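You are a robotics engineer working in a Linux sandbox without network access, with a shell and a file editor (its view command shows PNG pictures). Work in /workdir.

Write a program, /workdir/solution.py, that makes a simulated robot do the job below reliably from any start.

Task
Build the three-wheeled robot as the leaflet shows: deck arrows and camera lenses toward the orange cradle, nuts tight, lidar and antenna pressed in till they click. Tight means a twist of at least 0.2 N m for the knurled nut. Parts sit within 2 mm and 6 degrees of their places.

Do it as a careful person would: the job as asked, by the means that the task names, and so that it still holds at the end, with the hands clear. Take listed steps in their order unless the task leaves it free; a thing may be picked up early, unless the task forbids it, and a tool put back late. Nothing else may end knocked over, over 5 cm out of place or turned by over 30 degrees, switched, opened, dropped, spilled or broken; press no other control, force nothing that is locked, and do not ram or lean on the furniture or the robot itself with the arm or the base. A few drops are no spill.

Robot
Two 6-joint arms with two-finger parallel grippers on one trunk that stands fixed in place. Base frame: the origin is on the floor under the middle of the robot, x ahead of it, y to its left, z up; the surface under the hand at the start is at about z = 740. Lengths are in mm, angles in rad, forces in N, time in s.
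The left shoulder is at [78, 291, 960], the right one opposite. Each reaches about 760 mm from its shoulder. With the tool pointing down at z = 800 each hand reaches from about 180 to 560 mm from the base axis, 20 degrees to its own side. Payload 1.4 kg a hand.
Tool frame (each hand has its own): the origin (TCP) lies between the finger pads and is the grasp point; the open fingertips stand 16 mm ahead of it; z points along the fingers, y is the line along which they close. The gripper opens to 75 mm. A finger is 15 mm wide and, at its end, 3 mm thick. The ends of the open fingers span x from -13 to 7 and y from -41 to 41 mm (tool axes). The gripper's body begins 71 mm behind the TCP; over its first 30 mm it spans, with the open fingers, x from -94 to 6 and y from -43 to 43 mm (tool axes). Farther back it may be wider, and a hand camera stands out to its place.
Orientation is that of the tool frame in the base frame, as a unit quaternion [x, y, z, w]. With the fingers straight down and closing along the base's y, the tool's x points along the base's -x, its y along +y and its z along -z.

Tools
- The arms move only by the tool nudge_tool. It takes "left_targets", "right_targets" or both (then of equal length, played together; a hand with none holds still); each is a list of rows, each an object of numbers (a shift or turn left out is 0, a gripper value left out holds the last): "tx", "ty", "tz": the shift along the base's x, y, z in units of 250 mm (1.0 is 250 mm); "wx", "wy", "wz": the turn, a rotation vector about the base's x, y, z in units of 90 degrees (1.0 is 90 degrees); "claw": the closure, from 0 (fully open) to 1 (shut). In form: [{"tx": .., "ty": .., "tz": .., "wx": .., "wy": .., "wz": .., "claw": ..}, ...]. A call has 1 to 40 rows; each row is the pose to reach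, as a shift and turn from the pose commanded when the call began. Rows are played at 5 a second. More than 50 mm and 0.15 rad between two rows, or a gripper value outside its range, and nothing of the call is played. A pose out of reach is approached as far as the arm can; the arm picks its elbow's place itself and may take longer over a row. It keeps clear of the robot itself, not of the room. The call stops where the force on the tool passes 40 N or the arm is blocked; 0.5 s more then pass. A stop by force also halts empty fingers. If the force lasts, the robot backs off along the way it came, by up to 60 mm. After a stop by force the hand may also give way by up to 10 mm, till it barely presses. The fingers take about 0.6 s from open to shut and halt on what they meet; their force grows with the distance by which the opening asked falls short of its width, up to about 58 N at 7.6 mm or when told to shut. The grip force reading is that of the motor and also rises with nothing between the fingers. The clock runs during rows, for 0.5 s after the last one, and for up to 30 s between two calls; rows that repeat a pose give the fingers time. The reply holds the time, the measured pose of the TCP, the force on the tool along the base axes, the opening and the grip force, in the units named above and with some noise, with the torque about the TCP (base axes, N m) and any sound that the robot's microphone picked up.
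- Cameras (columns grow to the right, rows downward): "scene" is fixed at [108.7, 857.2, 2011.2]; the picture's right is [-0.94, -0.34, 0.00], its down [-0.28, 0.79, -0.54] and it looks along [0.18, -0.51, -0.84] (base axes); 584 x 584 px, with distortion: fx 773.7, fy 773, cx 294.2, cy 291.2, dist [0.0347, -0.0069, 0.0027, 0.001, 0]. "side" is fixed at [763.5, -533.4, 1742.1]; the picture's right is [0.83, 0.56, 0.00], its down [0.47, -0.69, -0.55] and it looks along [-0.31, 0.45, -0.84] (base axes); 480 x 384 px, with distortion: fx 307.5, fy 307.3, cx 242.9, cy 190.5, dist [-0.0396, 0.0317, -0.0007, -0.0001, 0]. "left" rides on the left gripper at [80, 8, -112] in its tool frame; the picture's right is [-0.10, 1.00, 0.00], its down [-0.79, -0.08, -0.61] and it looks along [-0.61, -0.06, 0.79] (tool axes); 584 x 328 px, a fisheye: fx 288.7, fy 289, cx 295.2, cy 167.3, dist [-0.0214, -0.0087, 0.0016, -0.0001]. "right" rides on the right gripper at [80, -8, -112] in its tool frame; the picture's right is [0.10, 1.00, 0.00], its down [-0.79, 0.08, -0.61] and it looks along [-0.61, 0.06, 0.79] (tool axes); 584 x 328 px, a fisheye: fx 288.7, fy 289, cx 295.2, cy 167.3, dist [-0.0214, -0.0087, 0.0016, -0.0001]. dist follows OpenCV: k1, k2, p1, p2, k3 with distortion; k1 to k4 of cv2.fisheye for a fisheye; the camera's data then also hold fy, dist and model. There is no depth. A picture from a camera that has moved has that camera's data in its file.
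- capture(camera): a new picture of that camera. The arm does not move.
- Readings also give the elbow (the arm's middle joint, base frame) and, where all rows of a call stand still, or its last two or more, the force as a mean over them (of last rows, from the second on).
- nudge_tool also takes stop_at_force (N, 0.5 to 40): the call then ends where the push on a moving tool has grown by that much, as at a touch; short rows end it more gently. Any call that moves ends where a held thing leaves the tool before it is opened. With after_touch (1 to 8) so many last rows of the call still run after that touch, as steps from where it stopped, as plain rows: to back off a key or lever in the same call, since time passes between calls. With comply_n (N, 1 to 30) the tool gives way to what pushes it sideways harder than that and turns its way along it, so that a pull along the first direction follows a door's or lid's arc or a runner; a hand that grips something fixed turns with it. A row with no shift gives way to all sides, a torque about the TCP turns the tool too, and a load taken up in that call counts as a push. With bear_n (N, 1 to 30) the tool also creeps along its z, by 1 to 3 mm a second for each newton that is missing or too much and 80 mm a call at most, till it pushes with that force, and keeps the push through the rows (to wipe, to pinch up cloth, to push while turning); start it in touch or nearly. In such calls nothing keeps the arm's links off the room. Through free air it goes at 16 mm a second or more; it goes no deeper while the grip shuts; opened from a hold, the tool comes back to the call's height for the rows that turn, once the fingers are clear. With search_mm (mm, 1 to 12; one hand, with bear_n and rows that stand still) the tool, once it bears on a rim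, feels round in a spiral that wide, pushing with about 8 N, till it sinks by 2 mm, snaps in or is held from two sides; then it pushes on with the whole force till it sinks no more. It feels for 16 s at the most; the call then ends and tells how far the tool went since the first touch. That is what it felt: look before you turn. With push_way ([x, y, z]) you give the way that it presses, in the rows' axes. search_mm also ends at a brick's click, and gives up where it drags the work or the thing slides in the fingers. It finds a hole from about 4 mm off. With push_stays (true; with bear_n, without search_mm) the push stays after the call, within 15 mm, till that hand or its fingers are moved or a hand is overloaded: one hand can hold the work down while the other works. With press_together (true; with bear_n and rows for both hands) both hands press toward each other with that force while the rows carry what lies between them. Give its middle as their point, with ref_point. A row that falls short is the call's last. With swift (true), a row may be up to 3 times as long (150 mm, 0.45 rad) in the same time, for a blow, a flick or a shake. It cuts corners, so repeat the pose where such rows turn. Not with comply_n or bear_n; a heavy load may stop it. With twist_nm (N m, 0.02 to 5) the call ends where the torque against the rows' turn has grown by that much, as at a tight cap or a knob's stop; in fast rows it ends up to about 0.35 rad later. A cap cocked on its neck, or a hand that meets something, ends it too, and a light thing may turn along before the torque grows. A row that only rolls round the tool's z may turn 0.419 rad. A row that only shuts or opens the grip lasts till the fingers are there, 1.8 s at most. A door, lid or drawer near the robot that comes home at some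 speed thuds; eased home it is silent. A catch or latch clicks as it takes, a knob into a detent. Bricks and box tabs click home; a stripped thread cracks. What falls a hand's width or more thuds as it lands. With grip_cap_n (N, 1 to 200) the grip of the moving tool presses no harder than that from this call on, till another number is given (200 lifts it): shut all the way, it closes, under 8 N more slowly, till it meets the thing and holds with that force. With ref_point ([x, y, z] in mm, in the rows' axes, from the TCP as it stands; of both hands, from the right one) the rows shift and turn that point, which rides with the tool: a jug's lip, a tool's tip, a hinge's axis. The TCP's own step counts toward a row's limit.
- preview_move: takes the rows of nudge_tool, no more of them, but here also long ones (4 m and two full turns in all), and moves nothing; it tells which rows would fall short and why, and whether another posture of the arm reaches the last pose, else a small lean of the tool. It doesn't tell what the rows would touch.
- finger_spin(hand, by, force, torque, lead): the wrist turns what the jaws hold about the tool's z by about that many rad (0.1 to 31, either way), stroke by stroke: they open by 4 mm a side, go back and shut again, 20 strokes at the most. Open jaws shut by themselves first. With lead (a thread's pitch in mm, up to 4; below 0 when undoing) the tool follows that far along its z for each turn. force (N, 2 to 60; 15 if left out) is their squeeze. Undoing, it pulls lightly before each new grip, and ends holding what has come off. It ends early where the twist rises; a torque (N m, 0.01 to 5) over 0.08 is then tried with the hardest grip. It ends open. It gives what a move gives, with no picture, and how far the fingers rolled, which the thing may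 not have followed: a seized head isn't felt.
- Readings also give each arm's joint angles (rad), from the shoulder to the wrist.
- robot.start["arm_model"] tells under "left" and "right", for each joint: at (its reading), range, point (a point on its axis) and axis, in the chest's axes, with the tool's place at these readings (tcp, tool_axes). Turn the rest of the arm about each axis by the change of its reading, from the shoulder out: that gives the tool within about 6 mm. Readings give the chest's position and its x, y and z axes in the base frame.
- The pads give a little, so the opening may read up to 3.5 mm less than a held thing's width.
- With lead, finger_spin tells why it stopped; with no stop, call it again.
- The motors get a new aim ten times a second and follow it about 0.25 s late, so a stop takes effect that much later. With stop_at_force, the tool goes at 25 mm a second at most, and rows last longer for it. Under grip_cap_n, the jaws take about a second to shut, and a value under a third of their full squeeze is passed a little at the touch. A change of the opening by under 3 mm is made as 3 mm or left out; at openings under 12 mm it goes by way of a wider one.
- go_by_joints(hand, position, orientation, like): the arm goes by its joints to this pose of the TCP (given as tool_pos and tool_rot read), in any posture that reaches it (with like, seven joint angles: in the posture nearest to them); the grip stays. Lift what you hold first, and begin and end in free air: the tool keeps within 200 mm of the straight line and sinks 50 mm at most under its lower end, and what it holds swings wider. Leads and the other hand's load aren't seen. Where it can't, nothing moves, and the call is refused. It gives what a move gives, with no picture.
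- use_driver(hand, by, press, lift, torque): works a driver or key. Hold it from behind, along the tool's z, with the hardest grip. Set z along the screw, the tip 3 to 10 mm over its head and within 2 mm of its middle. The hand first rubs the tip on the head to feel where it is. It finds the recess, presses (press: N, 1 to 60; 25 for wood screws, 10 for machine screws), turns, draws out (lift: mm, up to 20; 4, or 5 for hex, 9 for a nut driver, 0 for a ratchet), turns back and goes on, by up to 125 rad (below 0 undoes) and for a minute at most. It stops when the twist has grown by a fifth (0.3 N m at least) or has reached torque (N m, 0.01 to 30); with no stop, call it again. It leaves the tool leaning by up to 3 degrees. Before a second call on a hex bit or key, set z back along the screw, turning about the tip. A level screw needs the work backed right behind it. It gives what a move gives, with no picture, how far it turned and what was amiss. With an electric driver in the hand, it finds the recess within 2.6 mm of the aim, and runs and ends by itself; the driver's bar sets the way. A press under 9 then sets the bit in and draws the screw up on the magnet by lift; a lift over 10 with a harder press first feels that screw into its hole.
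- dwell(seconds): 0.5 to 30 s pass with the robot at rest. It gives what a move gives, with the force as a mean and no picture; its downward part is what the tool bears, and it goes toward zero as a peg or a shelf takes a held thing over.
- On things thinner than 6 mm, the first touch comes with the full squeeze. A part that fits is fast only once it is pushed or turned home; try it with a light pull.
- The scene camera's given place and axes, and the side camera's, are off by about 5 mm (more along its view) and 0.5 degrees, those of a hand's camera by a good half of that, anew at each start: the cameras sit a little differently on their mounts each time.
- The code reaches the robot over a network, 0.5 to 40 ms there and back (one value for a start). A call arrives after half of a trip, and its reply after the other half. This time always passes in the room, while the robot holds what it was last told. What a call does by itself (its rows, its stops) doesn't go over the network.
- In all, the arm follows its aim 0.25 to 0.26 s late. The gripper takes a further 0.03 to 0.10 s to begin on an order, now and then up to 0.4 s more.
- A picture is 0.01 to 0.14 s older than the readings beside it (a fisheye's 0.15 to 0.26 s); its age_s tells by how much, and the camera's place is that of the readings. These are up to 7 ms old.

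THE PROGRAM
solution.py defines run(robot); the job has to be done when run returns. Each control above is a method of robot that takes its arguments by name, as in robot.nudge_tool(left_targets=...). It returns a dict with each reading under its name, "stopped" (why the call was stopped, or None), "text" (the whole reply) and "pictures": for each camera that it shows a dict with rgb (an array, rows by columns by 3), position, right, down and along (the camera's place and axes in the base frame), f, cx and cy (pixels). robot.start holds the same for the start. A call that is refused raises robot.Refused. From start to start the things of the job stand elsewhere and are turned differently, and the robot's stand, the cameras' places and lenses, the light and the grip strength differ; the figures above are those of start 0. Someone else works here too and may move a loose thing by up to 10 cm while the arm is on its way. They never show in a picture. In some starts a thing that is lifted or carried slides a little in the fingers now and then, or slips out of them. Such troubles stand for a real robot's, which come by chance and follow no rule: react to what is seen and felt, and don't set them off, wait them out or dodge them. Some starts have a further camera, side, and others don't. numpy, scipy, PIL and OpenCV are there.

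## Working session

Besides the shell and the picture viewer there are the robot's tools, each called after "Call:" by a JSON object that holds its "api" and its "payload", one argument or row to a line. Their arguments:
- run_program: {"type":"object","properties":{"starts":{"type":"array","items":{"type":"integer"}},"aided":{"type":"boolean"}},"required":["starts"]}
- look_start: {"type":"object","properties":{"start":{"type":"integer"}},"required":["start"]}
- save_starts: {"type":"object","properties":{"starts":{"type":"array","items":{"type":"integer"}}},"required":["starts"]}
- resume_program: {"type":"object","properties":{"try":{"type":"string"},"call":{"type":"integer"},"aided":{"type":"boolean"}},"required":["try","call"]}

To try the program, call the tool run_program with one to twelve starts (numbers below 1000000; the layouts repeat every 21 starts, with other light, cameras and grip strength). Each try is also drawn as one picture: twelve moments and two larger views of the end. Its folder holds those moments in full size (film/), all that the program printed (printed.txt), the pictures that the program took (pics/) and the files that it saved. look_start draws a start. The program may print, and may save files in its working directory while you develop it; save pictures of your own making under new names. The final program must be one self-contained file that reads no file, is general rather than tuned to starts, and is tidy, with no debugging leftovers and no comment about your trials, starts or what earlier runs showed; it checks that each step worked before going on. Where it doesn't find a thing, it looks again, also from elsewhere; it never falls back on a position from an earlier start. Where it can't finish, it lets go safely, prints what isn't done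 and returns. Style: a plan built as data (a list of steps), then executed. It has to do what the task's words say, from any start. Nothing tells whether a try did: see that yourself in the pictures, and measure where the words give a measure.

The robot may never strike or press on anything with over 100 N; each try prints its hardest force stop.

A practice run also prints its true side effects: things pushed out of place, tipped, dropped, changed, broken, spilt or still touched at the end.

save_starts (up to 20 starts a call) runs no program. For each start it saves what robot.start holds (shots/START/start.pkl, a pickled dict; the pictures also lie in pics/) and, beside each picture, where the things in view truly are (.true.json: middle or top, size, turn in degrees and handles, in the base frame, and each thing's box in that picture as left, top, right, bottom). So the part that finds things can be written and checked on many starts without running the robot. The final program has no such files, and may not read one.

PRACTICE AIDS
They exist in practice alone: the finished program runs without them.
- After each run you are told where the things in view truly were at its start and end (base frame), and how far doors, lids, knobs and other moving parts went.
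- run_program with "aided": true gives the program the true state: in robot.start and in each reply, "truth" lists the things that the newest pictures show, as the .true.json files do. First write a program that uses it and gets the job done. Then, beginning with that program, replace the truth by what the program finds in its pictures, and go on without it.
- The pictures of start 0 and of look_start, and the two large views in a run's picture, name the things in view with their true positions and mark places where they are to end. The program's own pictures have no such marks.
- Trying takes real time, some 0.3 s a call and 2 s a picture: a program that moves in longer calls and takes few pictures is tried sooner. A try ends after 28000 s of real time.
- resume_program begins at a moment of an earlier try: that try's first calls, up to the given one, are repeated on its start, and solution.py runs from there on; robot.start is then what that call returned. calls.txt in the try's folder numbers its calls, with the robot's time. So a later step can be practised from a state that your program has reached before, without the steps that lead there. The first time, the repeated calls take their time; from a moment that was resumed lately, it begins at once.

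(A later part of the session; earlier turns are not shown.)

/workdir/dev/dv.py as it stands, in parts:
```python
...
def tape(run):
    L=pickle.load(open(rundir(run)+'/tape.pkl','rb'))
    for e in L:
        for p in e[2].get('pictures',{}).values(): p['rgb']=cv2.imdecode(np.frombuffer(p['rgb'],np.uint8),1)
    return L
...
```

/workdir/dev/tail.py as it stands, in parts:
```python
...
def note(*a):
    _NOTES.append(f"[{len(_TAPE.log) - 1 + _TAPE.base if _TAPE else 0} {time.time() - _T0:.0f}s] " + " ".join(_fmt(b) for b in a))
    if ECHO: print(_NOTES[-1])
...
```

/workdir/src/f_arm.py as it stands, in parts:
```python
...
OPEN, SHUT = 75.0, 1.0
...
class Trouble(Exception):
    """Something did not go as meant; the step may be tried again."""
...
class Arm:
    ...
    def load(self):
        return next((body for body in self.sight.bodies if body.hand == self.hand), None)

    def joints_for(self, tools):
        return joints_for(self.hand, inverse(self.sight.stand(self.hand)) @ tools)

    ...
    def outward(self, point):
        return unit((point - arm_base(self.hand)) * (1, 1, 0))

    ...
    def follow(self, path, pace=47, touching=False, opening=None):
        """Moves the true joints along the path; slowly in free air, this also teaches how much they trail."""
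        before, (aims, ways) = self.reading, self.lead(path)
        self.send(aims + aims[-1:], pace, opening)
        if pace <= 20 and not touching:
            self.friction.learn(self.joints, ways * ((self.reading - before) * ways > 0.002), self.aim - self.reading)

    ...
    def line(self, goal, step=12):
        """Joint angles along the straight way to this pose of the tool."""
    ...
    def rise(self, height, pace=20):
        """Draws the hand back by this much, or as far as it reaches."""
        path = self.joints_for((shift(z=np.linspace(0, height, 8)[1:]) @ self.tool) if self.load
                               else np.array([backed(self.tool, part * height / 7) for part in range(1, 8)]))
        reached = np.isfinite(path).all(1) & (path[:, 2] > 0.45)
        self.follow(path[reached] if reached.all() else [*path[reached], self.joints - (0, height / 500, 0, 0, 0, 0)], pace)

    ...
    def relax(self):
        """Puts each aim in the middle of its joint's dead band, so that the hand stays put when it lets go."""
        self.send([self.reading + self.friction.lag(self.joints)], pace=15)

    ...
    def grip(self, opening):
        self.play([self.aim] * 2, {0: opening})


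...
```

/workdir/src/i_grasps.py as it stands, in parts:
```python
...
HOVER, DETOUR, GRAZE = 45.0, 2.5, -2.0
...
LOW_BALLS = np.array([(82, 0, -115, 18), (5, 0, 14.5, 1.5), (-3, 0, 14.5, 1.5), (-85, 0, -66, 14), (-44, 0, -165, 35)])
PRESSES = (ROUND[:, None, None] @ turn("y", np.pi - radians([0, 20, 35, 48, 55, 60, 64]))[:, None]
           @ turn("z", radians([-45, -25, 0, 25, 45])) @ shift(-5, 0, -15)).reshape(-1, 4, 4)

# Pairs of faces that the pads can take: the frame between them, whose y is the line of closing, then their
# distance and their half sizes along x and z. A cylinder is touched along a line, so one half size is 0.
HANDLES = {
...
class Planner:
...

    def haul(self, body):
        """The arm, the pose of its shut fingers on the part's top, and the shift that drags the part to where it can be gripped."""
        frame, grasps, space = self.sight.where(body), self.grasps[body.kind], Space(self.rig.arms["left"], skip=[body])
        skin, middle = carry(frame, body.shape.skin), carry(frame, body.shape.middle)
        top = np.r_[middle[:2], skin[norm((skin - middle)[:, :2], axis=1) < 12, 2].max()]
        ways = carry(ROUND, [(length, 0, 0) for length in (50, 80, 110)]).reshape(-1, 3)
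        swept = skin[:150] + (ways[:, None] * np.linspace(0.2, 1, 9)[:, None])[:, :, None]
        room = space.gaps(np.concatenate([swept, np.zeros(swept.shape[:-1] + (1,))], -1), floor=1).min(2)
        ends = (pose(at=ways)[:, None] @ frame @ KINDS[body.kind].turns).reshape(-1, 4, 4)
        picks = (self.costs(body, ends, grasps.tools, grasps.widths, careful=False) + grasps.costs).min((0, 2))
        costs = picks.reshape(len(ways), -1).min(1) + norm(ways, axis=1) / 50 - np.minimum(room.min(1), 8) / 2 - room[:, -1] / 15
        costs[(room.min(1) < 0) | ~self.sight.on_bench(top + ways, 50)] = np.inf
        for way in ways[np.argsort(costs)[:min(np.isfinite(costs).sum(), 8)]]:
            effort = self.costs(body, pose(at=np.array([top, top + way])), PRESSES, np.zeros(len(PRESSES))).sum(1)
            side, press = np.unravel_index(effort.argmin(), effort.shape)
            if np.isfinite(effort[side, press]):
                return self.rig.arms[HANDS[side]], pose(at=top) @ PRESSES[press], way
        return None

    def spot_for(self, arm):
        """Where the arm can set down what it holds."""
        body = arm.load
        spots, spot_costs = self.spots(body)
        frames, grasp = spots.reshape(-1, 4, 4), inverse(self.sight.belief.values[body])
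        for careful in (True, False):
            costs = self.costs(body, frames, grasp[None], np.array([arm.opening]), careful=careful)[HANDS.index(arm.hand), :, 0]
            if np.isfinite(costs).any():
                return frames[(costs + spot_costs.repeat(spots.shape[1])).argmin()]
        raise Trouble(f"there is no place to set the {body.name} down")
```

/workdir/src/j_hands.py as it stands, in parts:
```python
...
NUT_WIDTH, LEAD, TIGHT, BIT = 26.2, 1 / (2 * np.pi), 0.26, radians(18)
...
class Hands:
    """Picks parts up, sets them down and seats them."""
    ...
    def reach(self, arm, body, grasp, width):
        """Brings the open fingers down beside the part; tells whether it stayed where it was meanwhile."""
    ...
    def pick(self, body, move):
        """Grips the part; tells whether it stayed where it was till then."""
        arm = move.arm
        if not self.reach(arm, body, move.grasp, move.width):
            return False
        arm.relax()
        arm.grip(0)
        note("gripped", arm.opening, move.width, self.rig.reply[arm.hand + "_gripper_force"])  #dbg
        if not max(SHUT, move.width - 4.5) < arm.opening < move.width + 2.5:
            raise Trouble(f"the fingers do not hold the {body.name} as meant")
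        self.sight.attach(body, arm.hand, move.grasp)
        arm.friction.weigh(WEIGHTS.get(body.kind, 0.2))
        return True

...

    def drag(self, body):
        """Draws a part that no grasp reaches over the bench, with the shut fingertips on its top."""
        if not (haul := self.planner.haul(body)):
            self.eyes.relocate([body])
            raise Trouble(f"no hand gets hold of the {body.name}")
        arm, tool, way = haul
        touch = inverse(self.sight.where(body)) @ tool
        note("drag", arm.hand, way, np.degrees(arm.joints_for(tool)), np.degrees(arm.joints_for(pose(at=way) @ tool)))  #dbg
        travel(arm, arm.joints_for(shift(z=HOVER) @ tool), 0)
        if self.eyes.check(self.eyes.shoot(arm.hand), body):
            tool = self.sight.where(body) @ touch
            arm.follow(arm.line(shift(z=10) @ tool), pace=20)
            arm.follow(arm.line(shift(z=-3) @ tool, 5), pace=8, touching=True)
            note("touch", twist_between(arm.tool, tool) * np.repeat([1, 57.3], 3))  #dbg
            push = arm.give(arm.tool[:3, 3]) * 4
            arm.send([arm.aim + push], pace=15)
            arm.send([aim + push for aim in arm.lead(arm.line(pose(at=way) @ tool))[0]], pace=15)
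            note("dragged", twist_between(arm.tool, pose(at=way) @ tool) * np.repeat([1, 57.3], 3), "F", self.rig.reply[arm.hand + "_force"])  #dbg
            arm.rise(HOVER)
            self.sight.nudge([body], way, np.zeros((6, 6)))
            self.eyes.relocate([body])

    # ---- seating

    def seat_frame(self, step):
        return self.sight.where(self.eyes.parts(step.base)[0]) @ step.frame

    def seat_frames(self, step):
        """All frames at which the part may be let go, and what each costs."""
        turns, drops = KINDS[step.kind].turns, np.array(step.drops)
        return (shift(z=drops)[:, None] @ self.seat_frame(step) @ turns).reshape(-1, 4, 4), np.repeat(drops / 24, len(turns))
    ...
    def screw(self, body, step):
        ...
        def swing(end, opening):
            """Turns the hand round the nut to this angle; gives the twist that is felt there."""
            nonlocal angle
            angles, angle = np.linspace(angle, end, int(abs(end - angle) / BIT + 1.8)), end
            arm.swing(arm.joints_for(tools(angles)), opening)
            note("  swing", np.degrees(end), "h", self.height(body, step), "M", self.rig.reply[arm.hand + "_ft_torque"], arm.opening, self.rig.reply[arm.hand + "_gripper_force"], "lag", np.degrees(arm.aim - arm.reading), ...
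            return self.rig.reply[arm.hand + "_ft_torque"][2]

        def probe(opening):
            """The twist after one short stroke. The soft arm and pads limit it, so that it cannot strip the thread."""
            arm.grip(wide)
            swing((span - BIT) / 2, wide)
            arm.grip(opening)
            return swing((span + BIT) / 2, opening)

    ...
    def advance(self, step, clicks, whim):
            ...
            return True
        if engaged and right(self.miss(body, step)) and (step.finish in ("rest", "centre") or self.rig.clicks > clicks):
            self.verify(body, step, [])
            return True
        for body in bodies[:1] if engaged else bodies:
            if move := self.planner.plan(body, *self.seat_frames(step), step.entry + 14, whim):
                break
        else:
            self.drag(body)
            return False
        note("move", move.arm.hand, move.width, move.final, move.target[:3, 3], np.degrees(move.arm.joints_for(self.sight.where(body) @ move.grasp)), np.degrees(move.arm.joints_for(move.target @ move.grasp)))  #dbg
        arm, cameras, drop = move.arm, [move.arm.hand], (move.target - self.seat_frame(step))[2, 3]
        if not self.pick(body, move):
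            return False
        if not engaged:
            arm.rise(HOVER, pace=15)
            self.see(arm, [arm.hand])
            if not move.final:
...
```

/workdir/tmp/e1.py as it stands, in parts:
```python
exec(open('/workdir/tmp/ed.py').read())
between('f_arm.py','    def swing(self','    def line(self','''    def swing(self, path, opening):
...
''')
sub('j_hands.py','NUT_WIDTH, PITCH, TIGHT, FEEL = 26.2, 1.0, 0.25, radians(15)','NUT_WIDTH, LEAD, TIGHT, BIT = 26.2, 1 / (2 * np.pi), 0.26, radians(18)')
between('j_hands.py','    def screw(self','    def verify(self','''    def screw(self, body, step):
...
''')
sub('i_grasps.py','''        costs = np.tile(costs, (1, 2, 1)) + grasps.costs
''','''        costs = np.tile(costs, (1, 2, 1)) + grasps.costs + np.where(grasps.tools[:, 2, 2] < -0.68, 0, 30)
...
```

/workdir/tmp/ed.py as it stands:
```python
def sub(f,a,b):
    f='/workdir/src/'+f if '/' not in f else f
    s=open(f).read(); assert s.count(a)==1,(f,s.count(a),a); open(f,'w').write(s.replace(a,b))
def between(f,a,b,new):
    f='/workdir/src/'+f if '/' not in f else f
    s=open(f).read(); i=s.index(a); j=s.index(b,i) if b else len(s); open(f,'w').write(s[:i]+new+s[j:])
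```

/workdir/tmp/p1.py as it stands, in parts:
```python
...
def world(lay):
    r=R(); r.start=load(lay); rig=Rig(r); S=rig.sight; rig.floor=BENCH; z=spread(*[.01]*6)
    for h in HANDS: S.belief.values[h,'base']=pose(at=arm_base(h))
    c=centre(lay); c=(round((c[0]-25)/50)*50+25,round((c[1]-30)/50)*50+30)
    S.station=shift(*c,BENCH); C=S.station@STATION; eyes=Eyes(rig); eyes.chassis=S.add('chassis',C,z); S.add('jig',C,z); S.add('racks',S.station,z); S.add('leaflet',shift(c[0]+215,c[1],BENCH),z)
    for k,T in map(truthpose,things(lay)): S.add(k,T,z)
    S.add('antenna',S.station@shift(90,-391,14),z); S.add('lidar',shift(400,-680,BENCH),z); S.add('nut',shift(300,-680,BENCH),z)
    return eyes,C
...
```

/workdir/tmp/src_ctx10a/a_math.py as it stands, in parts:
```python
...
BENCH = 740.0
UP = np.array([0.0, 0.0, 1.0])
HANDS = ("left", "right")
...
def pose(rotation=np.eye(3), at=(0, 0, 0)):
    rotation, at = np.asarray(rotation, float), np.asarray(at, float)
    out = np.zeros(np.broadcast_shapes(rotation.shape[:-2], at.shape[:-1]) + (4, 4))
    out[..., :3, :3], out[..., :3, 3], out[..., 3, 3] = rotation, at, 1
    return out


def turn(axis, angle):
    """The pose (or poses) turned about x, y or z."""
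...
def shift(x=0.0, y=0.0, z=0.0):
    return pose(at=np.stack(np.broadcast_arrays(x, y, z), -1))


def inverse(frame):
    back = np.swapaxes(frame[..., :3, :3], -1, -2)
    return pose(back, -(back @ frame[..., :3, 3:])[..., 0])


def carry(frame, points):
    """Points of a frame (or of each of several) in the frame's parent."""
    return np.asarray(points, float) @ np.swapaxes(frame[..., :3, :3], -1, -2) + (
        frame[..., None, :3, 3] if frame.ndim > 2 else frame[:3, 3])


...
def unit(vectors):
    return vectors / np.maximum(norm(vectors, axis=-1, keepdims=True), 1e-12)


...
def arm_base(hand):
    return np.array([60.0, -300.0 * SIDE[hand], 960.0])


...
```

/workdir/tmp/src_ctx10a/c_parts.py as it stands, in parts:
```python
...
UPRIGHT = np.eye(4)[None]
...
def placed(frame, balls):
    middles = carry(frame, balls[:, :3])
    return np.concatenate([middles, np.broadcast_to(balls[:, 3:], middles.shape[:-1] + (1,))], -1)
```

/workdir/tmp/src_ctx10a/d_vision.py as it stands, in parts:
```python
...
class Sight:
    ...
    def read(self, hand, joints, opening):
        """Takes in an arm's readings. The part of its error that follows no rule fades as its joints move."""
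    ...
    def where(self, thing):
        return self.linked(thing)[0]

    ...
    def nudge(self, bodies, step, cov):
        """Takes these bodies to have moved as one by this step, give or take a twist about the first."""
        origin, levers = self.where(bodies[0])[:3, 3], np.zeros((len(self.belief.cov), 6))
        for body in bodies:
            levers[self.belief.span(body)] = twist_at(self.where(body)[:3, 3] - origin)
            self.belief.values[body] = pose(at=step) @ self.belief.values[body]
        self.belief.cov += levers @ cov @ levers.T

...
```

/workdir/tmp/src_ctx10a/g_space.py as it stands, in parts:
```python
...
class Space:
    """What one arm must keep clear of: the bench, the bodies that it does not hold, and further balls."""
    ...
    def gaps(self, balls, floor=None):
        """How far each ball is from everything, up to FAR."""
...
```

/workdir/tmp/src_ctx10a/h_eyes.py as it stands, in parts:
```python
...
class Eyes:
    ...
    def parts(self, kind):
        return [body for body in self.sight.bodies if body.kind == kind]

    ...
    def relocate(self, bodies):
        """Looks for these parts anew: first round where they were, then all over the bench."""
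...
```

```bash
cd /workdir; python - <<'E'
import pickle,glob,numpy as np,re
np.set_printoptions(precision=2,suppress=True,linewidth=200)
log=pickle.load(open(glob.glob('runs/033*')[0]+'/tape.pkl','rb'))
for i in list(range(157,172))+list(range(181,194)):
    name,kw,r,dt=log[i-61]
    if name=='capture': continue
    rows=kw.get('left_targets',[{}]); l=rows[-1]
    print(i,name[:5],len(rows),r['t'],r['left_tool_pos'],np.degrees(r['left_joint angles'])[[0,1,3,4,5,6]],r['left_force'],r['left_ft_torque'],r['left_gripper_width'],np.array([l.get(k,0)*250 for k in ('tx','ty','tz')]).round(1),np.array([l.get(k,0)*90 for k in ('wx','wy','wz')]).round(1))
log=pickle.load(open(glob.glob('runs/029*')[0]+'/tape.pkl','rb'))
print()
for i in list(range(738,746))+list(range(658,662))+list(range(676,681)):
    name,kw,r,dt=log[i]
    if name=='capture': continue
    rows=kw.get('right_targets',[{}]); l=rows[-1]
    print(i,name[:5],len(rows),r['t'],r['right_tool_pos'],np.degrees(r['right_joint angles'])[[0,1,3,4,5,6]],r['right_force'],r['right_ft_torque'],r['right_gripper_width'],np.array([l.get(k,0)*250 for k in ('tx','ty','tz')]).round(1),np.array([l.get(k,0)*90 for k in ('wx','wy','wz')]).round(1))
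E
```

```text
157 nudge 8 250.4 [590.1, 74.4, 869.3] [ 30.31  58.21  48.7   46.98 126.8   50.99] [-8.3, 6.5, -0.8] [-0.06, -0.06, -0.08] 42.1 [ -4.1 -12.9  -0.5] [  4.6  -0.8 101.8]
158 dwell 1 251.5 [587.9, 76.1, 868.7] [ 30.31  58.5   48.13  48.47 127.31  52.43] [-7.4, 5.6, -0.7] [-0.07, -0.03, -0.09] 42.1 [0 0 0] [0 0 0]
160 nudge 4 252.9 [587.8, 81.6, 868.5] [ 25.21  43.49  78.09  16.27 103.48  16.1 ] [6.7, -3.5, -0.8] [0.06, 0.04, 0.14] 26.1 [ 6.5  6.6 26.5] [ -2.4  -2.7 -37.3]
161 nudge 4 254.3 [589.7, 86.1, 867.2] [ 18.39  44.52  76.72  17.48  73.8  -14.73] [-7.2, 0.4, -1.0] [-0.06, 0.07, 0.11] 26.1 [ -2.7   4.7 -27.5] [  0.9   2.8 -36.1]
162 nudge 4 255.6 [591.9, 86.6, 868.8] [ 14.09  59.01  47.38  48.41  51.68 -48.7 ] [-10.3, 2.2, -0.2] [0.04, 0.14, 0.14] 26.1 [0.3 1.6 1.1] [ -2.1  -0.2 -32.8]
163 nudge 8 257.7 [591.6, 72.5, 869.7] [ 30.48  58.79  47.61  47.38 127.2   51.22] [-8.8, 6.5, -1.2] [-0.03, 0.0, -0.03] 41.7 [ -4.1 -13.1  -0.4] [  4.8  -0.6 106.1]
164 nudge 4 259.1 [589.4, 82.6, 868.4] [ 24.98  43.72  77.98  15.99 103.59  16.5 ] [6.1, -3.0, 0.0] [-0.09, 0.04, 0.1] 26.1 [ 6.4  7.3 26.4] [ -2.3  -2.6 -37.3]
165 nudge 4 260.4 [589.7, 85.9, 866.9] [ 18.28  44.18  77.41  16.62  73.63 -14.38] [-6.8, 2.2, -0.7] [-0.12, 0.03, 0.13] 26.1 [ -2.6   4.2 -27.3] [  0.8   2.8 -36.1]
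166 nudge 4 261.8 [591.6, 87.2, 867.9] [ 14.09  59.47  46.29  49.39  51.68 -48.99] [-10.1, 1.1, -1.0] [0.04, 0.02, 0.1] 25.7 [0.3 1.5 1.1] [ -2.1  -0.2 -32.8]
167 nudge 8 263.9 [590.6, 73.8, 868.3] [ 30.31  58.38  48.41  46.98 126.8   50.99] [-8.4, 6.8, -0.6] [-0.03, -0.04, -0.08] 41.7 [ -4.1 -13.1  -0.4] [  4.8  -0.7 106.1]
168 nudge 4 265.3 [589.4, 81.0, 868.8] [ 25.21  43.72  77.92  16.1  103.71  17.07] [6.3, -4.8, -2.4] [0.0, 0.11, 0.25] 25.7 [ 6.4  7.3 26.4] [ -2.3  -2.6 -37.3]
169 nudge 2 266.4 [589.0, 80.0, 867.9] [ 25.21  43.77  77.81  15.99 103.48  16.67] [-0.6, 0.3, -0.1] [-0.02, 0.01, -0.01] 41.7 [0. 0. 0.] [0. 0. 0.]
170 go_by 1 267.1 [588.8, 79.6, 867.9] [ 25.32  43.77  77.81  15.99 103.42  16.67] [0.5, 0.6, 0.0] [-0.06, 0.04, -0.01] 41.7 [0 0 0] [0 0 0]
171 nudge 2 268.1 [589.0, 79.2, 868.0] [ 25.32  43.77  77.81  15.99 103.42  16.67] [-0.6, -1.0, 0.3] [0.03, -0.02, 0.01] 49.9 [0. 0. 0.] [0. 0. 0.]
181 nudge 8 285.3 [591.3, 81.6, 869.2] [22.12 42.8  79.81 13.01 89.61  1.78] [-0.2, -0.7, 1.8] [0.07, 0.07, 0.01] 41.7 [ -4.7  -4.  -36.4] [-1.3  0.1 -1.3]
182 nudge 3 286.5 [585.3, 83.7, 863.1] [22.12 42.8  80.39 13.98 89.38  1.78] [-0.5, -0.6, 0.7] [0.02, -0.06, 0.01] 41.7 [-11.1   4.4  -7.2] [1.2 3.  0. ]
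183 nudge 4 287.9 [587.3, 82.9, 865.8] [22.   42.91 79.81 14.21 89.21  1.32] [-6.6, 2.4, -0.5] [0.01, -0.05, 0.03] 41.7 [13.8 -4.2 17.6] [-0.1 -3.  -1.2]
184 nudge 3 289.1 [591.6, 81.0, 869.7] [22.   42.91 79.58 13.18 89.21  1.49] [-6.0, 2.0, -1.1] [0.12, 0.03, 0.02] 41.7 [ 8.5 -4.8  6.5] [-2.1 -2.1  1.3]
185 nudge 2 290.0 [591.8, 81.1, 869.8] [22.   42.91 79.53 13.18 89.21  1.49] [-6.5, 1.0, -0.6] [0.03, 0.03, -0.02] 41.7 [0. 0. 0.] [0. 0. 0.]
186 nudge 3 291.1 [586.8, 75.8, 869.0] [24.29 42.91 79.53 13.98 96.72  8.71] [-6.5, 3.9, -0.5] [-0.01, -0.03, -0.07] 41.7 [-12.1  -3.4  -8.4] [2.4 1.9 8.8]
187 nudge 2 292.1 [587.3, 77.0, 868.9] [24.29 42.91 79.53 13.98 97.17  9.  ] [-6.2, 3.1, -0.4] [-0.03, -0.01, -0.07] 41.7 [0. 0. 0.] [0. 0. 0.]
188 nudge 3 293.2 [591.1, 86.4, 868.7] [20.23 42.97 79.41 14.09 82.51 -5.61] [-5.3, 2.1, 0.4] [0.02, -0.03, 0.07] 41.7 [3.2 8.7 0.1] [ -0.9   0.2 -19.4]
189 nudge 2 294.1 [590.7, 85.2, 868.9] [20.23 42.97 79.41 14.09 81.88 -6.3 ] [-6.0, 1.9, -0.2] [-0.03, -0.05, 0.06] 41.7 [0. 0. 0.] [0. 0. 0.]
190 nudge 3 295.3 [584.4, 75.5, 865.9] [24.41 42.97 79.7  14.32 96.09  8.02] [-0.2, 0.6, 1.4] [0.0, 0.01, -0.08] 41.7 [-13.7  -4.2 -13.8] [ 2.1  1.7 19.3]
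191 nudge 2 296.9 [585.5, 78.6, 865.6] [24.29 42.97 79.7  14.32 97.4   8.82] [-1.5, 1.4, 4.2] [0.12, 0.03, -0.08] 26.1 [0. 0. 0.] [0. 0. 0.]
192 nudge 3 298.1 [588.8, 82.0, 866.4] [20.68 43.2  79.53 13.81 82.79 -4.53] [-6.9, 1.3, -0.4] [0.05, 0.08, 0.35] 26.1 [21.9  1.1 19.8] [ -2.6  -4.2 -19.4]
193 nudge 2 299.4 [587.9, 81.0, 866.5] [20.8  43.09 79.58 13.92 82.68 -4.7 ] [0.5, -0.8, -0.5] [-0.01, 0.01, -0.03] 42.1 [0. 0. 0.] [0. 0. 0.]

738 nudge 2 1234.6 [489.2, -19.1, 879.0] [34.38 39.71 76.09 35.52 96.77 12.49] [-5.5, -4.6, -0.2] [0.09, -0.05, 0.04] 26.1 [ -2.8  -1.5 -21.7] [ -1.8   3.1 -15.1]
739 nudge 2 1235.6 [488.7, -18.6, 878.8] [ 35.7   41.83  72.08  40.51 104.22  27.22] [-5.6, -4.1, 0.2] [0.03, 0.08, 0.05] 26.1 [-0.4  0.  -0.1] [ -0.3  -0.1 -15. ]
740 nudge 2 1236.5 [488.5, -18.1, 878.6] [ 36.73  45.61  64.92  49.27 110.41  42.69] [-5.6, -5.3, -0.9] [0.0, 0.04, 0.11] 26.1 [-0.4 -0.  -0.2] [ -0.3  -0.1 -15. ]
741 nudge 2 1237.8 [487.6, -17.5, 878.4] [ 37.7   51.68  53.51  62.4  116.08  62.11] [-6.4, -6.3, -0.3] [0.0, 0.08, 0.1] 26.1 [-0.5 -0.1 -0.4] [ -0.3  -0.1 -14.9]
742 nudge 2 1238.8 [487.6, -17.0, 878.2] [ 37.99  61.02  35.7   78.5  117.91  76.32] [-4.6, -5.4, 0.0] [0.01, 0.11, 0.07] 26.5 [-1.2 -0.6 -0.7] [ -0.4   0.  -14.9]
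743 nudge 13 1240.1 [487.4, -17.9, 878.4] [ 37.87  61.19  35.18  79.3  118.09  77.92] [-4.5, -3.7, -1.4] [0.07, -0.04, -0.03] 41.3 [ 5.4 -1.4  1.9] [  3.9  -1.5 150.6]
744 go_by 1 1240.9 [487.7, -18.3, 878.7] [ 37.87  61.19  35.18  79.18 118.09  77.98] [-0.4, -0.1, -0.1] [-0.02, -0.01, 0.02] 41.3 [0 0 0] [0 0 0]
745 nudge 2 1242.0 [487.8, -18.4, 878.6] [ 37.87  61.19  35.18  79.18 118.09  77.98] [-0.1, -0.3, -0.1] [0.0, -0.03, -0.01] 49.1 [0. 0. 0.] [0. 0. 0.]
658 nudge 6 1066.0 [307.7, -224.7, 760.0] [   6.7    21.72  136.82   25.5    59.87 -100.21] [-1.4, 1.5, 1.8] [-0.06, 0.08, -0.02] 42.1 [ -0.8   0.2 -18.4] [ 0.4 -0.5  1.1]
659 nudge 1 1066.7 [306.9, -224.8, 759.3] [   6.59   21.89  136.71   25.61   59.7  -100.32] [0.7, -0.1, 0.2] [-0.03, 0.04, 0.02] 42.1 [ 5.1 -0.3  4.8] [-1.  -0.9 -0.3]
660 nudge 2 1067.9 [306.9, -224.8, 759.3] [   6.59   21.89  136.71   25.61   59.7  -100.32] [-1.2, 0.8, 0.0] [0.0, 0.05, 0.01] 25.7 [0. 0. 0.] [0. 0. 0.]
661 nudge 9 1070.2 [305.9, -223.8, 804.0] [   6.88   13.12  134.07   37.13   59.7  -100.32] [-0.8, 0.0, -3.1] [0.06, -0.06, 0.04] 25.7 [ 3.7  0.4 51.8] [ 0.1 -0.7  0. ]
676 nudge 5 1091.9 [491.7, -22.8, 885.6] [ 36.33  42.91  68.53  46.41 111.73  45.72] [-5.6, -2.0, -1.6] [-0.57, 0.14, -0.05] 25.7 [  9.6 -13.5   0.9] [ 0.1 -0.1 -1.9]
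677 nudge 1 1092.6 [491.6, -22.1, 886.3] [ 36.38  42.91  68.53  46.29 111.73  45.72] [-2.1, -1.5, -3.0] [-0.44, 0.09, -0.06] 25.7 [ 0.3  8.2 10.8] [ 0.8 -1.8  0.9]
678 nudge 2 1094.0 [491.4, -21.7, 886.3] [ 36.38  42.91  68.53  46.29 111.73  45.72] [-0.1, 0.5, 0.4] [0.0, 0.01, -0.03] 35.9 [0. 0. 0.] [0. 0. 0.]
679 nudge 9 1096.4 [491.3, -24.0, 916.6] [ 36.33  41.48  64.    51.8  111.73  45.61] [-1.0, 0.3, -2.5] [0.07, -0.06, -0.02] 35.9 [ 0.9 -3.9 48.1] [ 0.6 -1.2  0.3]
680 dwell 1 1097.4 [491.3, -24.2, 916.8] [ 36.21  41.48  64.    51.91 111.73  45.61] [0.3, 0.3, -2.6] [0.05, -0.04, -0.04] 35.9 [0 0 0] [0 0 0]
```

```bash
cd /workdir; cat src/b_shapes.py | sed -n '/^class Shape/,$p'; cat > tmp/e2.py <<'E'
exec(open('/workdir/tmp/ed.py').read())
between('i_grasps.py','PRESSES = (','\n# Pairs of faces','PINCHES = turn("y", np.pi - radians(np.arange(39, 70, 3))) @ shift(4.6, 0, -14.3)\n')
between('i_grasps.py','    def haul(self','    def spot_for(self','''    def haul(self, body, whim):
        """The arm, a pinch that bites past the part's nearer flank however askew, its width, and a free way to drag it nearer."""
        frame, tools, sizes = self.sight.where(body), [], []
        points, middle = carry(frame, body.shape.edge_points), carry(frame, body.shape.middle)
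        for heading, bite in itertools.product(turn("z", radians(np.arange(-90, 91, 6))), (5, 7, 9, 12, 16)):
            along, across = (points @ heading[:3, :2]).T
            tip = along[abs(across - (across.max() + across.min()) / 2) > np.ptp(across) / 2 - 0.7].min() + bite
            low, high = np.percentile(across[along < tip + 4], (0, 100))
            if high - low < OPEN - 7:
                tools += list(heading @ shift(tip, (low + high) / 2, max(BENCH + 13, middle[2] + 3)) @ PINCHES)
                sizes += [(4 * np.ceil((high - low) / 4), bite)] * len(PINCHES)
        tools, (widths, bites) = np.reshape(tools, (-1, 4, 4)), np.reshape(sizes, (-1, 2)).T
        costs = self.costs(body, UPRIGHT, tools, widths, stretch=2)[:, 0] + 120 / bites + (np.maximum(widths - 52, 0) / 7) ** 2
        if not np.isfinite(costs).any():
            return None
        side, best = np.unravel_index((costs + whim * self.sight.random.random(costs.shape)).argmin(), costs.shape)
        arm = self.rig.arms[HANDS[side]]
        out = arm.outward(middle)
        ways = carry(turn("z", radians(np.arange(-75, 76, 15))), np.outer((-35, -55, -80), out)).reshape(-1, 3) + 2 * UP
        stages = pose(at=ways[:, None] * np.linspace(0.25, 1, 4)[:, None])
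        room = Space(arm, skip=[body]).gaps(placed(stages, np.r_[middle, norm((points - middle)[:, :2], axis=1).max()][None]), floor=1)
        efforts = self.costs(body, stages.reshape(-1, 4, 4), tools[[best]], widths[[best]], 10, stretch=0)[side].reshape(len(ways), -1)
        efforts = np.minimum(efforts, 100).mean(1) + np.maximum(8 - room, 0).max((1, 2)) + ways @ out / 8
        note("haul", arm.hand, "cost", costs[side, best], "bite", bites[best], "width", widths[best], "lean", np.degrees(np.arccos(-tools[best][2, 2])), np.degrees(arm.joints_for(tools[best])), "way", ways[efforts.argmin()], efforts.min(), room[efforts.argmin()].min())  #dbg
        return arm, inverse(frame) @ tools[best], widths[best], ways[efforts.argmin()]

''')
between('j_hands.py','    def drag(self','    # ---- seating','''    def drag(self, body, whim):
        """Draws a part that no grasp reaches nearer over the bench, and finds it again."""
        if not (haul := self.planner.haul(body, whim)):
            self.eyes.relocate([body])
            raise Trouble(f"no hand gets hold of the {body.name}")
        arm, pinch, width, way = haul
        if self.reach(arm, body, pinch, width):
            opening = arm.opening
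            arm.relax()
            arm.grip(0)
            note("pinched", arm.opening, width)  #dbg
            if arm.opening > SHUT:
                arm.follow(arm.line(pose(at=way) @ arm.tool), pace=15, touching=True)
                self.sight.nudge([body], way * (1, 1, 0), np.zeros((6, 6)))
                arm.relax()
            arm.grip(opening)
            arm.rise(HOVER)
            self.eyes.relocate([body])

''')
sub('j_hands.py','self.drag(body)\n','self.drag(body, whim)\n')
sub('j_hands.py','''            arm.grip(wide)
            swing((span - BIT) / 2, wide)
''','''            swing((span - BIT) / 2, wide)
''')
sub('j_hands.py','''            arm.grip(wide)
            return np.mean(''','''            arm.relax()
            arm.grip(wide)
            return np.mean(''')
E
python tmp/e2.py; cat > tmp/p4.py <<'E'
exec(open('/workdir/tmp/p1.py').read().split("if __name__")[0])
H=None
for lay,kind in ((18,'computer'),(9,'computer'),(13,'computer'),(10,'battery'),(13,'stereo'),(9,'nut')):
    eyes,C=world(lay); rig=eyes.rig; S=rig.sight
    if H is None: H=Hands(eyes)
    H.eyes,H.rig,H.sight=eyes,rig,S; P=H.planner; P.rig,P.sight=rig,S
    body=max(eyes.parts(kind),key=lambda b:S.where(b)[0,3]); f=S.where(body); t=time.time()
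    h=P.haul(body,0)
    d=(f[:3,3]-arm_base(h[0].hand if h else 'left'))[:2]; long=f[:2,1]
    print(lay,kind,f[:2,3],'r %.0f long axis off radial %.0f'%(norm(d),np.degrees(np.arccos(abs(unit(d)@long)))),'t %.1f'%(time.time()-t), _NOTES[-1] if h else None)
E
OMP_NUM_THREADS=1 python tmp/p4.py
```

```text
class Shape:
    """Convex solids, with points along their edges and over their faces."""

    def __init__(self, solids, step=2.0):
        self.solids = solids
        self.corners = np.vstack([points for points, _ in solids])
        self.middle = (self.corners.min(0) + self.corners.max(0)) / 2
        self.radius = norm(self.corners - self.middle, axis=1).max()
        planes, edges, faces, first = [], [], [], 0
        for points, material in solids:
            hull = ConvexHull(points)
            face = np.argmax(abs(hull.equations[:, None] - hull.equations).max(2) < 1e-4, axis=1)
            planes.append(hull.equations[np.unique(face)])
            for i, neighbours in enumerate(hull.neighbors):
                for j in neighbours[(neighbours > i) & (face[neighbours] != face[i])]:
                    a, b = np.intersect1d(hull.simplices[i], hull.simplices[j])
                    count = max(1, int(norm(points[a] - points[b]) / step))
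                    edges += [(first + a, first + b, (k + 0.5) / count, *hull.equations[i, :3], *hull.equations[j, :3])
                              for k in range(count)]
                faces.append((points[hull.simplices[i]], hull.equations[i, :3], MATERIAL[material]))
            first += len(points)
        self.planes = np.vstack(planes)
        self.starts = np.cumsum([0] + [len(p) for p in planes[:-1]])
        self.plane_solid = np.repeat(np.arange(len(planes)), [len(p) for p in planes])
        self.materials = np.array([MATERIAL[material] for _, material in solids])
        edges = np.array(edges)
        self.edge_ends, self.edge_part = edges[:, :2].astype(int), edges[:, 2:3]
        a, b = self.corners[self.edge_ends.T]
        self.edge_points, self.edge_ways = a + (b - a) * self.edge_part, unit(b - a)
        self.edge_faces = edges[:, 3:6], edges[:, 6:9]
        self.edge_round = (edges[:, 3:6] * edges[:, 6:9]).sum(1) > 0.85
        self._cover(faces)

    def _cover(self, faces, count=6000, keep=700):
        """Spreads points over the outside, more densely on the scarcer materials, so that any first few cover it evenly."""
        corners, normals, materials = (np.array(column) for column in zip(*faces))
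        areas = norm(np.cross(corners[:, 1] - corners[:, 0], corners[:, 2] - corners[:, 0]), axis=1) / 2
        random = np.random.default_rng(0)
        face = random.choice(len(areas), count, p=areas / areas.sum())
        points = (corners[face] * random.dirichlet((1, 1, 1), count)[..., None]).sum(1)
        outer = self.distance(points + 0.02 * normals[face]) > 0
        points, normals, materials = points[outer], normals[face[outer]], materials[face[outer]]
        self.material_areas = np.bincount(materials) * areas.sum() / count
        features = np.c_[points, 0.15 * self.radius * normals, 99 * materials].astype(np.float32)
        density, apart, order = self.material_areas[materials] ** -0.4, np.full(len(points), np.inf), [0]
        while len(order) < keep:
            apart = np.minimum(apart, cdist(features[order[-1:]], features, "sqeuclidean")[0] * density)
            order.append(apart.argmax())
        self.skin, self.skin_normals, self.skin_materials = points[order], normals[order], materials[order]

    def skin_areas(self, count=None):
        """The area that each of the first points of the skin stands for."""
        materials = self.skin_materials[:count]
        return self.material_areas[materials] / np.bincount(materials)[materials]

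    def distance(self, points):
        """Distance from the surface, negative inside (too small off corners)."""
        planes, points = self.planes.astype(np.float32), points.astype(np.float32).T
        return np.min([(part[:, :3] @ points + part[:, 3:]).max(0) for part in np.split(planes, self.starts[1:])], 0)

    def hit(self, origin, ways):
        """Depth (inf for a miss), material and normal at which rays from one point meet the shape."""
        heights = (self.planes[:, :3] @ origin + self.planes[:, 3]).astype(np.float32)
        slopes = (ways @ self.planes[:, :3].T).astype(np.float32) + np.float32(1e-12)
        depths = -heights / slopes
        entries = np.where(slopes < 0, depths, -np.inf)
        enter = np.maximum.reduceat(entries, self.starts, axis=1)
        leave = np.minimum.reduceat(np.where(slopes < 0, np.inf, depths), self.starts, axis=1)
        enter = np.where((enter < leave) & (enter > 0), enter, np.inf)
        solid = enter.argmin(1)
        plane = np.where(self.plane_solid == solid[:, None], entries, -np.inf).argmax(1)
        return enter.min(1), self.materials[solid], self.planes[plane, :3]


18 computer [786. 257.] r 727 long axis off radial 28 t 0.0 None
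9 computer [757. 462.] r 716 long axis off radial 1 t 0.0 [0 3s] haul left cost 9.82 bite 16.00 width 36.00 lean 54.00 [12.13 80.63 38.6   6.91 -4.75 -3.46] way [ -1.17 -34.98   2.  ] 0.14 45.00
13 computer [721. 526.] r 699 long axis off radial 55 t 0.1 [0 3s] haul left cost 11.56 bite 16.00 width 60.00 lean 54.00 [ 15.32  83.11  33.07  11.65 -16.6  -12.51] way [-78.5   15.43   2.  ] -7.13 45.00
10 battery [778. 411.] r 727 long axis off radial 38 t 0.0 None
13 stereo [ 780. -293.] r 933 long axis off radial 76 t 0.0 None
9 nut [736. 122.] r 699 long axis off radial 27 t 0.0 [0 3s] haul left cost 17.84 bite 16.00 width 28.00 lean 54.00 [-15.27  83.9   32.11  10.04  -2.64  -1.92] way [-33.77  -9.2    2.  ] -1.25 33.43
```

```bash
cd /workdir && ls && wc -l src/*.py && ls dev tmp | head -150
```

```text
dev
n
pics
runs
shots
solution.py
src
start0
tmp
   153 src/a_math.py
   135 src/b_shapes.py
   176 src/c_parts.py
   500 src/d_vision.py
   223 src/e_search.py
   252 src/f_arm.py
   149 src/g_space.py
   168 src/h_eyes.py
   215 src/i_grasps.py
   534 src/j_hands.py
    36 src/k_plan.py
  2541 total
dev:
base.py
batch.py
build.py
bview.py
devvis.py
dims.json
dims.py
dv.py
explore2.py
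explore_lib.py
fingers.py
m_full.py
m_main.py
m_survey.py
m_x1.py
m_x2.py
m_x3.py
m_x4.py
m_x5.py
m_x6.py
mk008.py
seq.py
tail.py

tmp:
a.png
an1.py
an2.py
b.png
ba.py
ba005.pkl
ba2.py
batch.pkl
c1.py
c2.py
c3.py
col.pkl
col.py
col2.py
col3.npy
col3.py
col4.py
col5.py
crop.py
e1.py
e2.py
e3.py
e4.py
e5.py
ed.py
f1.py
fixedcams.pkl
follow_15.pkl
follow_16.pkl
follow_18.pkl
follow_20.pkl
follow_21.pkl
follow_22.pkl
found_11_2.bin
found_12_10.bin
found_12_12.bin
found_12_13.bin
found_12_5.bin
found_12_7.bin
fr.pkl
fr.py
fr2.py
fr3.py
fr4.py
g.py
guard.py
j.py
j2.py
j3.py
jm.py
jm2.py
jm3.py
k.py
lags.py
lf.py
lf2.py
m0.png
m1.png
m2.png
m3.png
map.py
match005.pkl
med.py
med2.py
med3.py
mm.py
mont.py
mounts.pkl
n1.py
o.py
o1.txt
o2.py
o2.txt
o3.py
o4.py
o5.py
o_11_2.txt
o_12_10.txt
o_12_12.txt
o_12_13.txt
o_12_5.txt
o_12_7.txt
or.py
ovl.py
p1.py
p2.py
p3.py
p4.py
pa.txt
pb.txt
pf.py
pics.py
q.py
q2.py
r1.py
r2.py
r3.py
r4.py
r5.py
r6.py
r7.py
rad.py
res.py
rp.py
rp2.py
rt.py
rubs.py
s1.py
s1all.sh
seq.pkl
sh.py
sharp.py
show.py
src_ctx10a
src_ctx6a
src_ctx7a
src_ctx8a
src_ctx8b
src_ctx9a
st.py
t.py
t0.py
t1.py
tr.py
```

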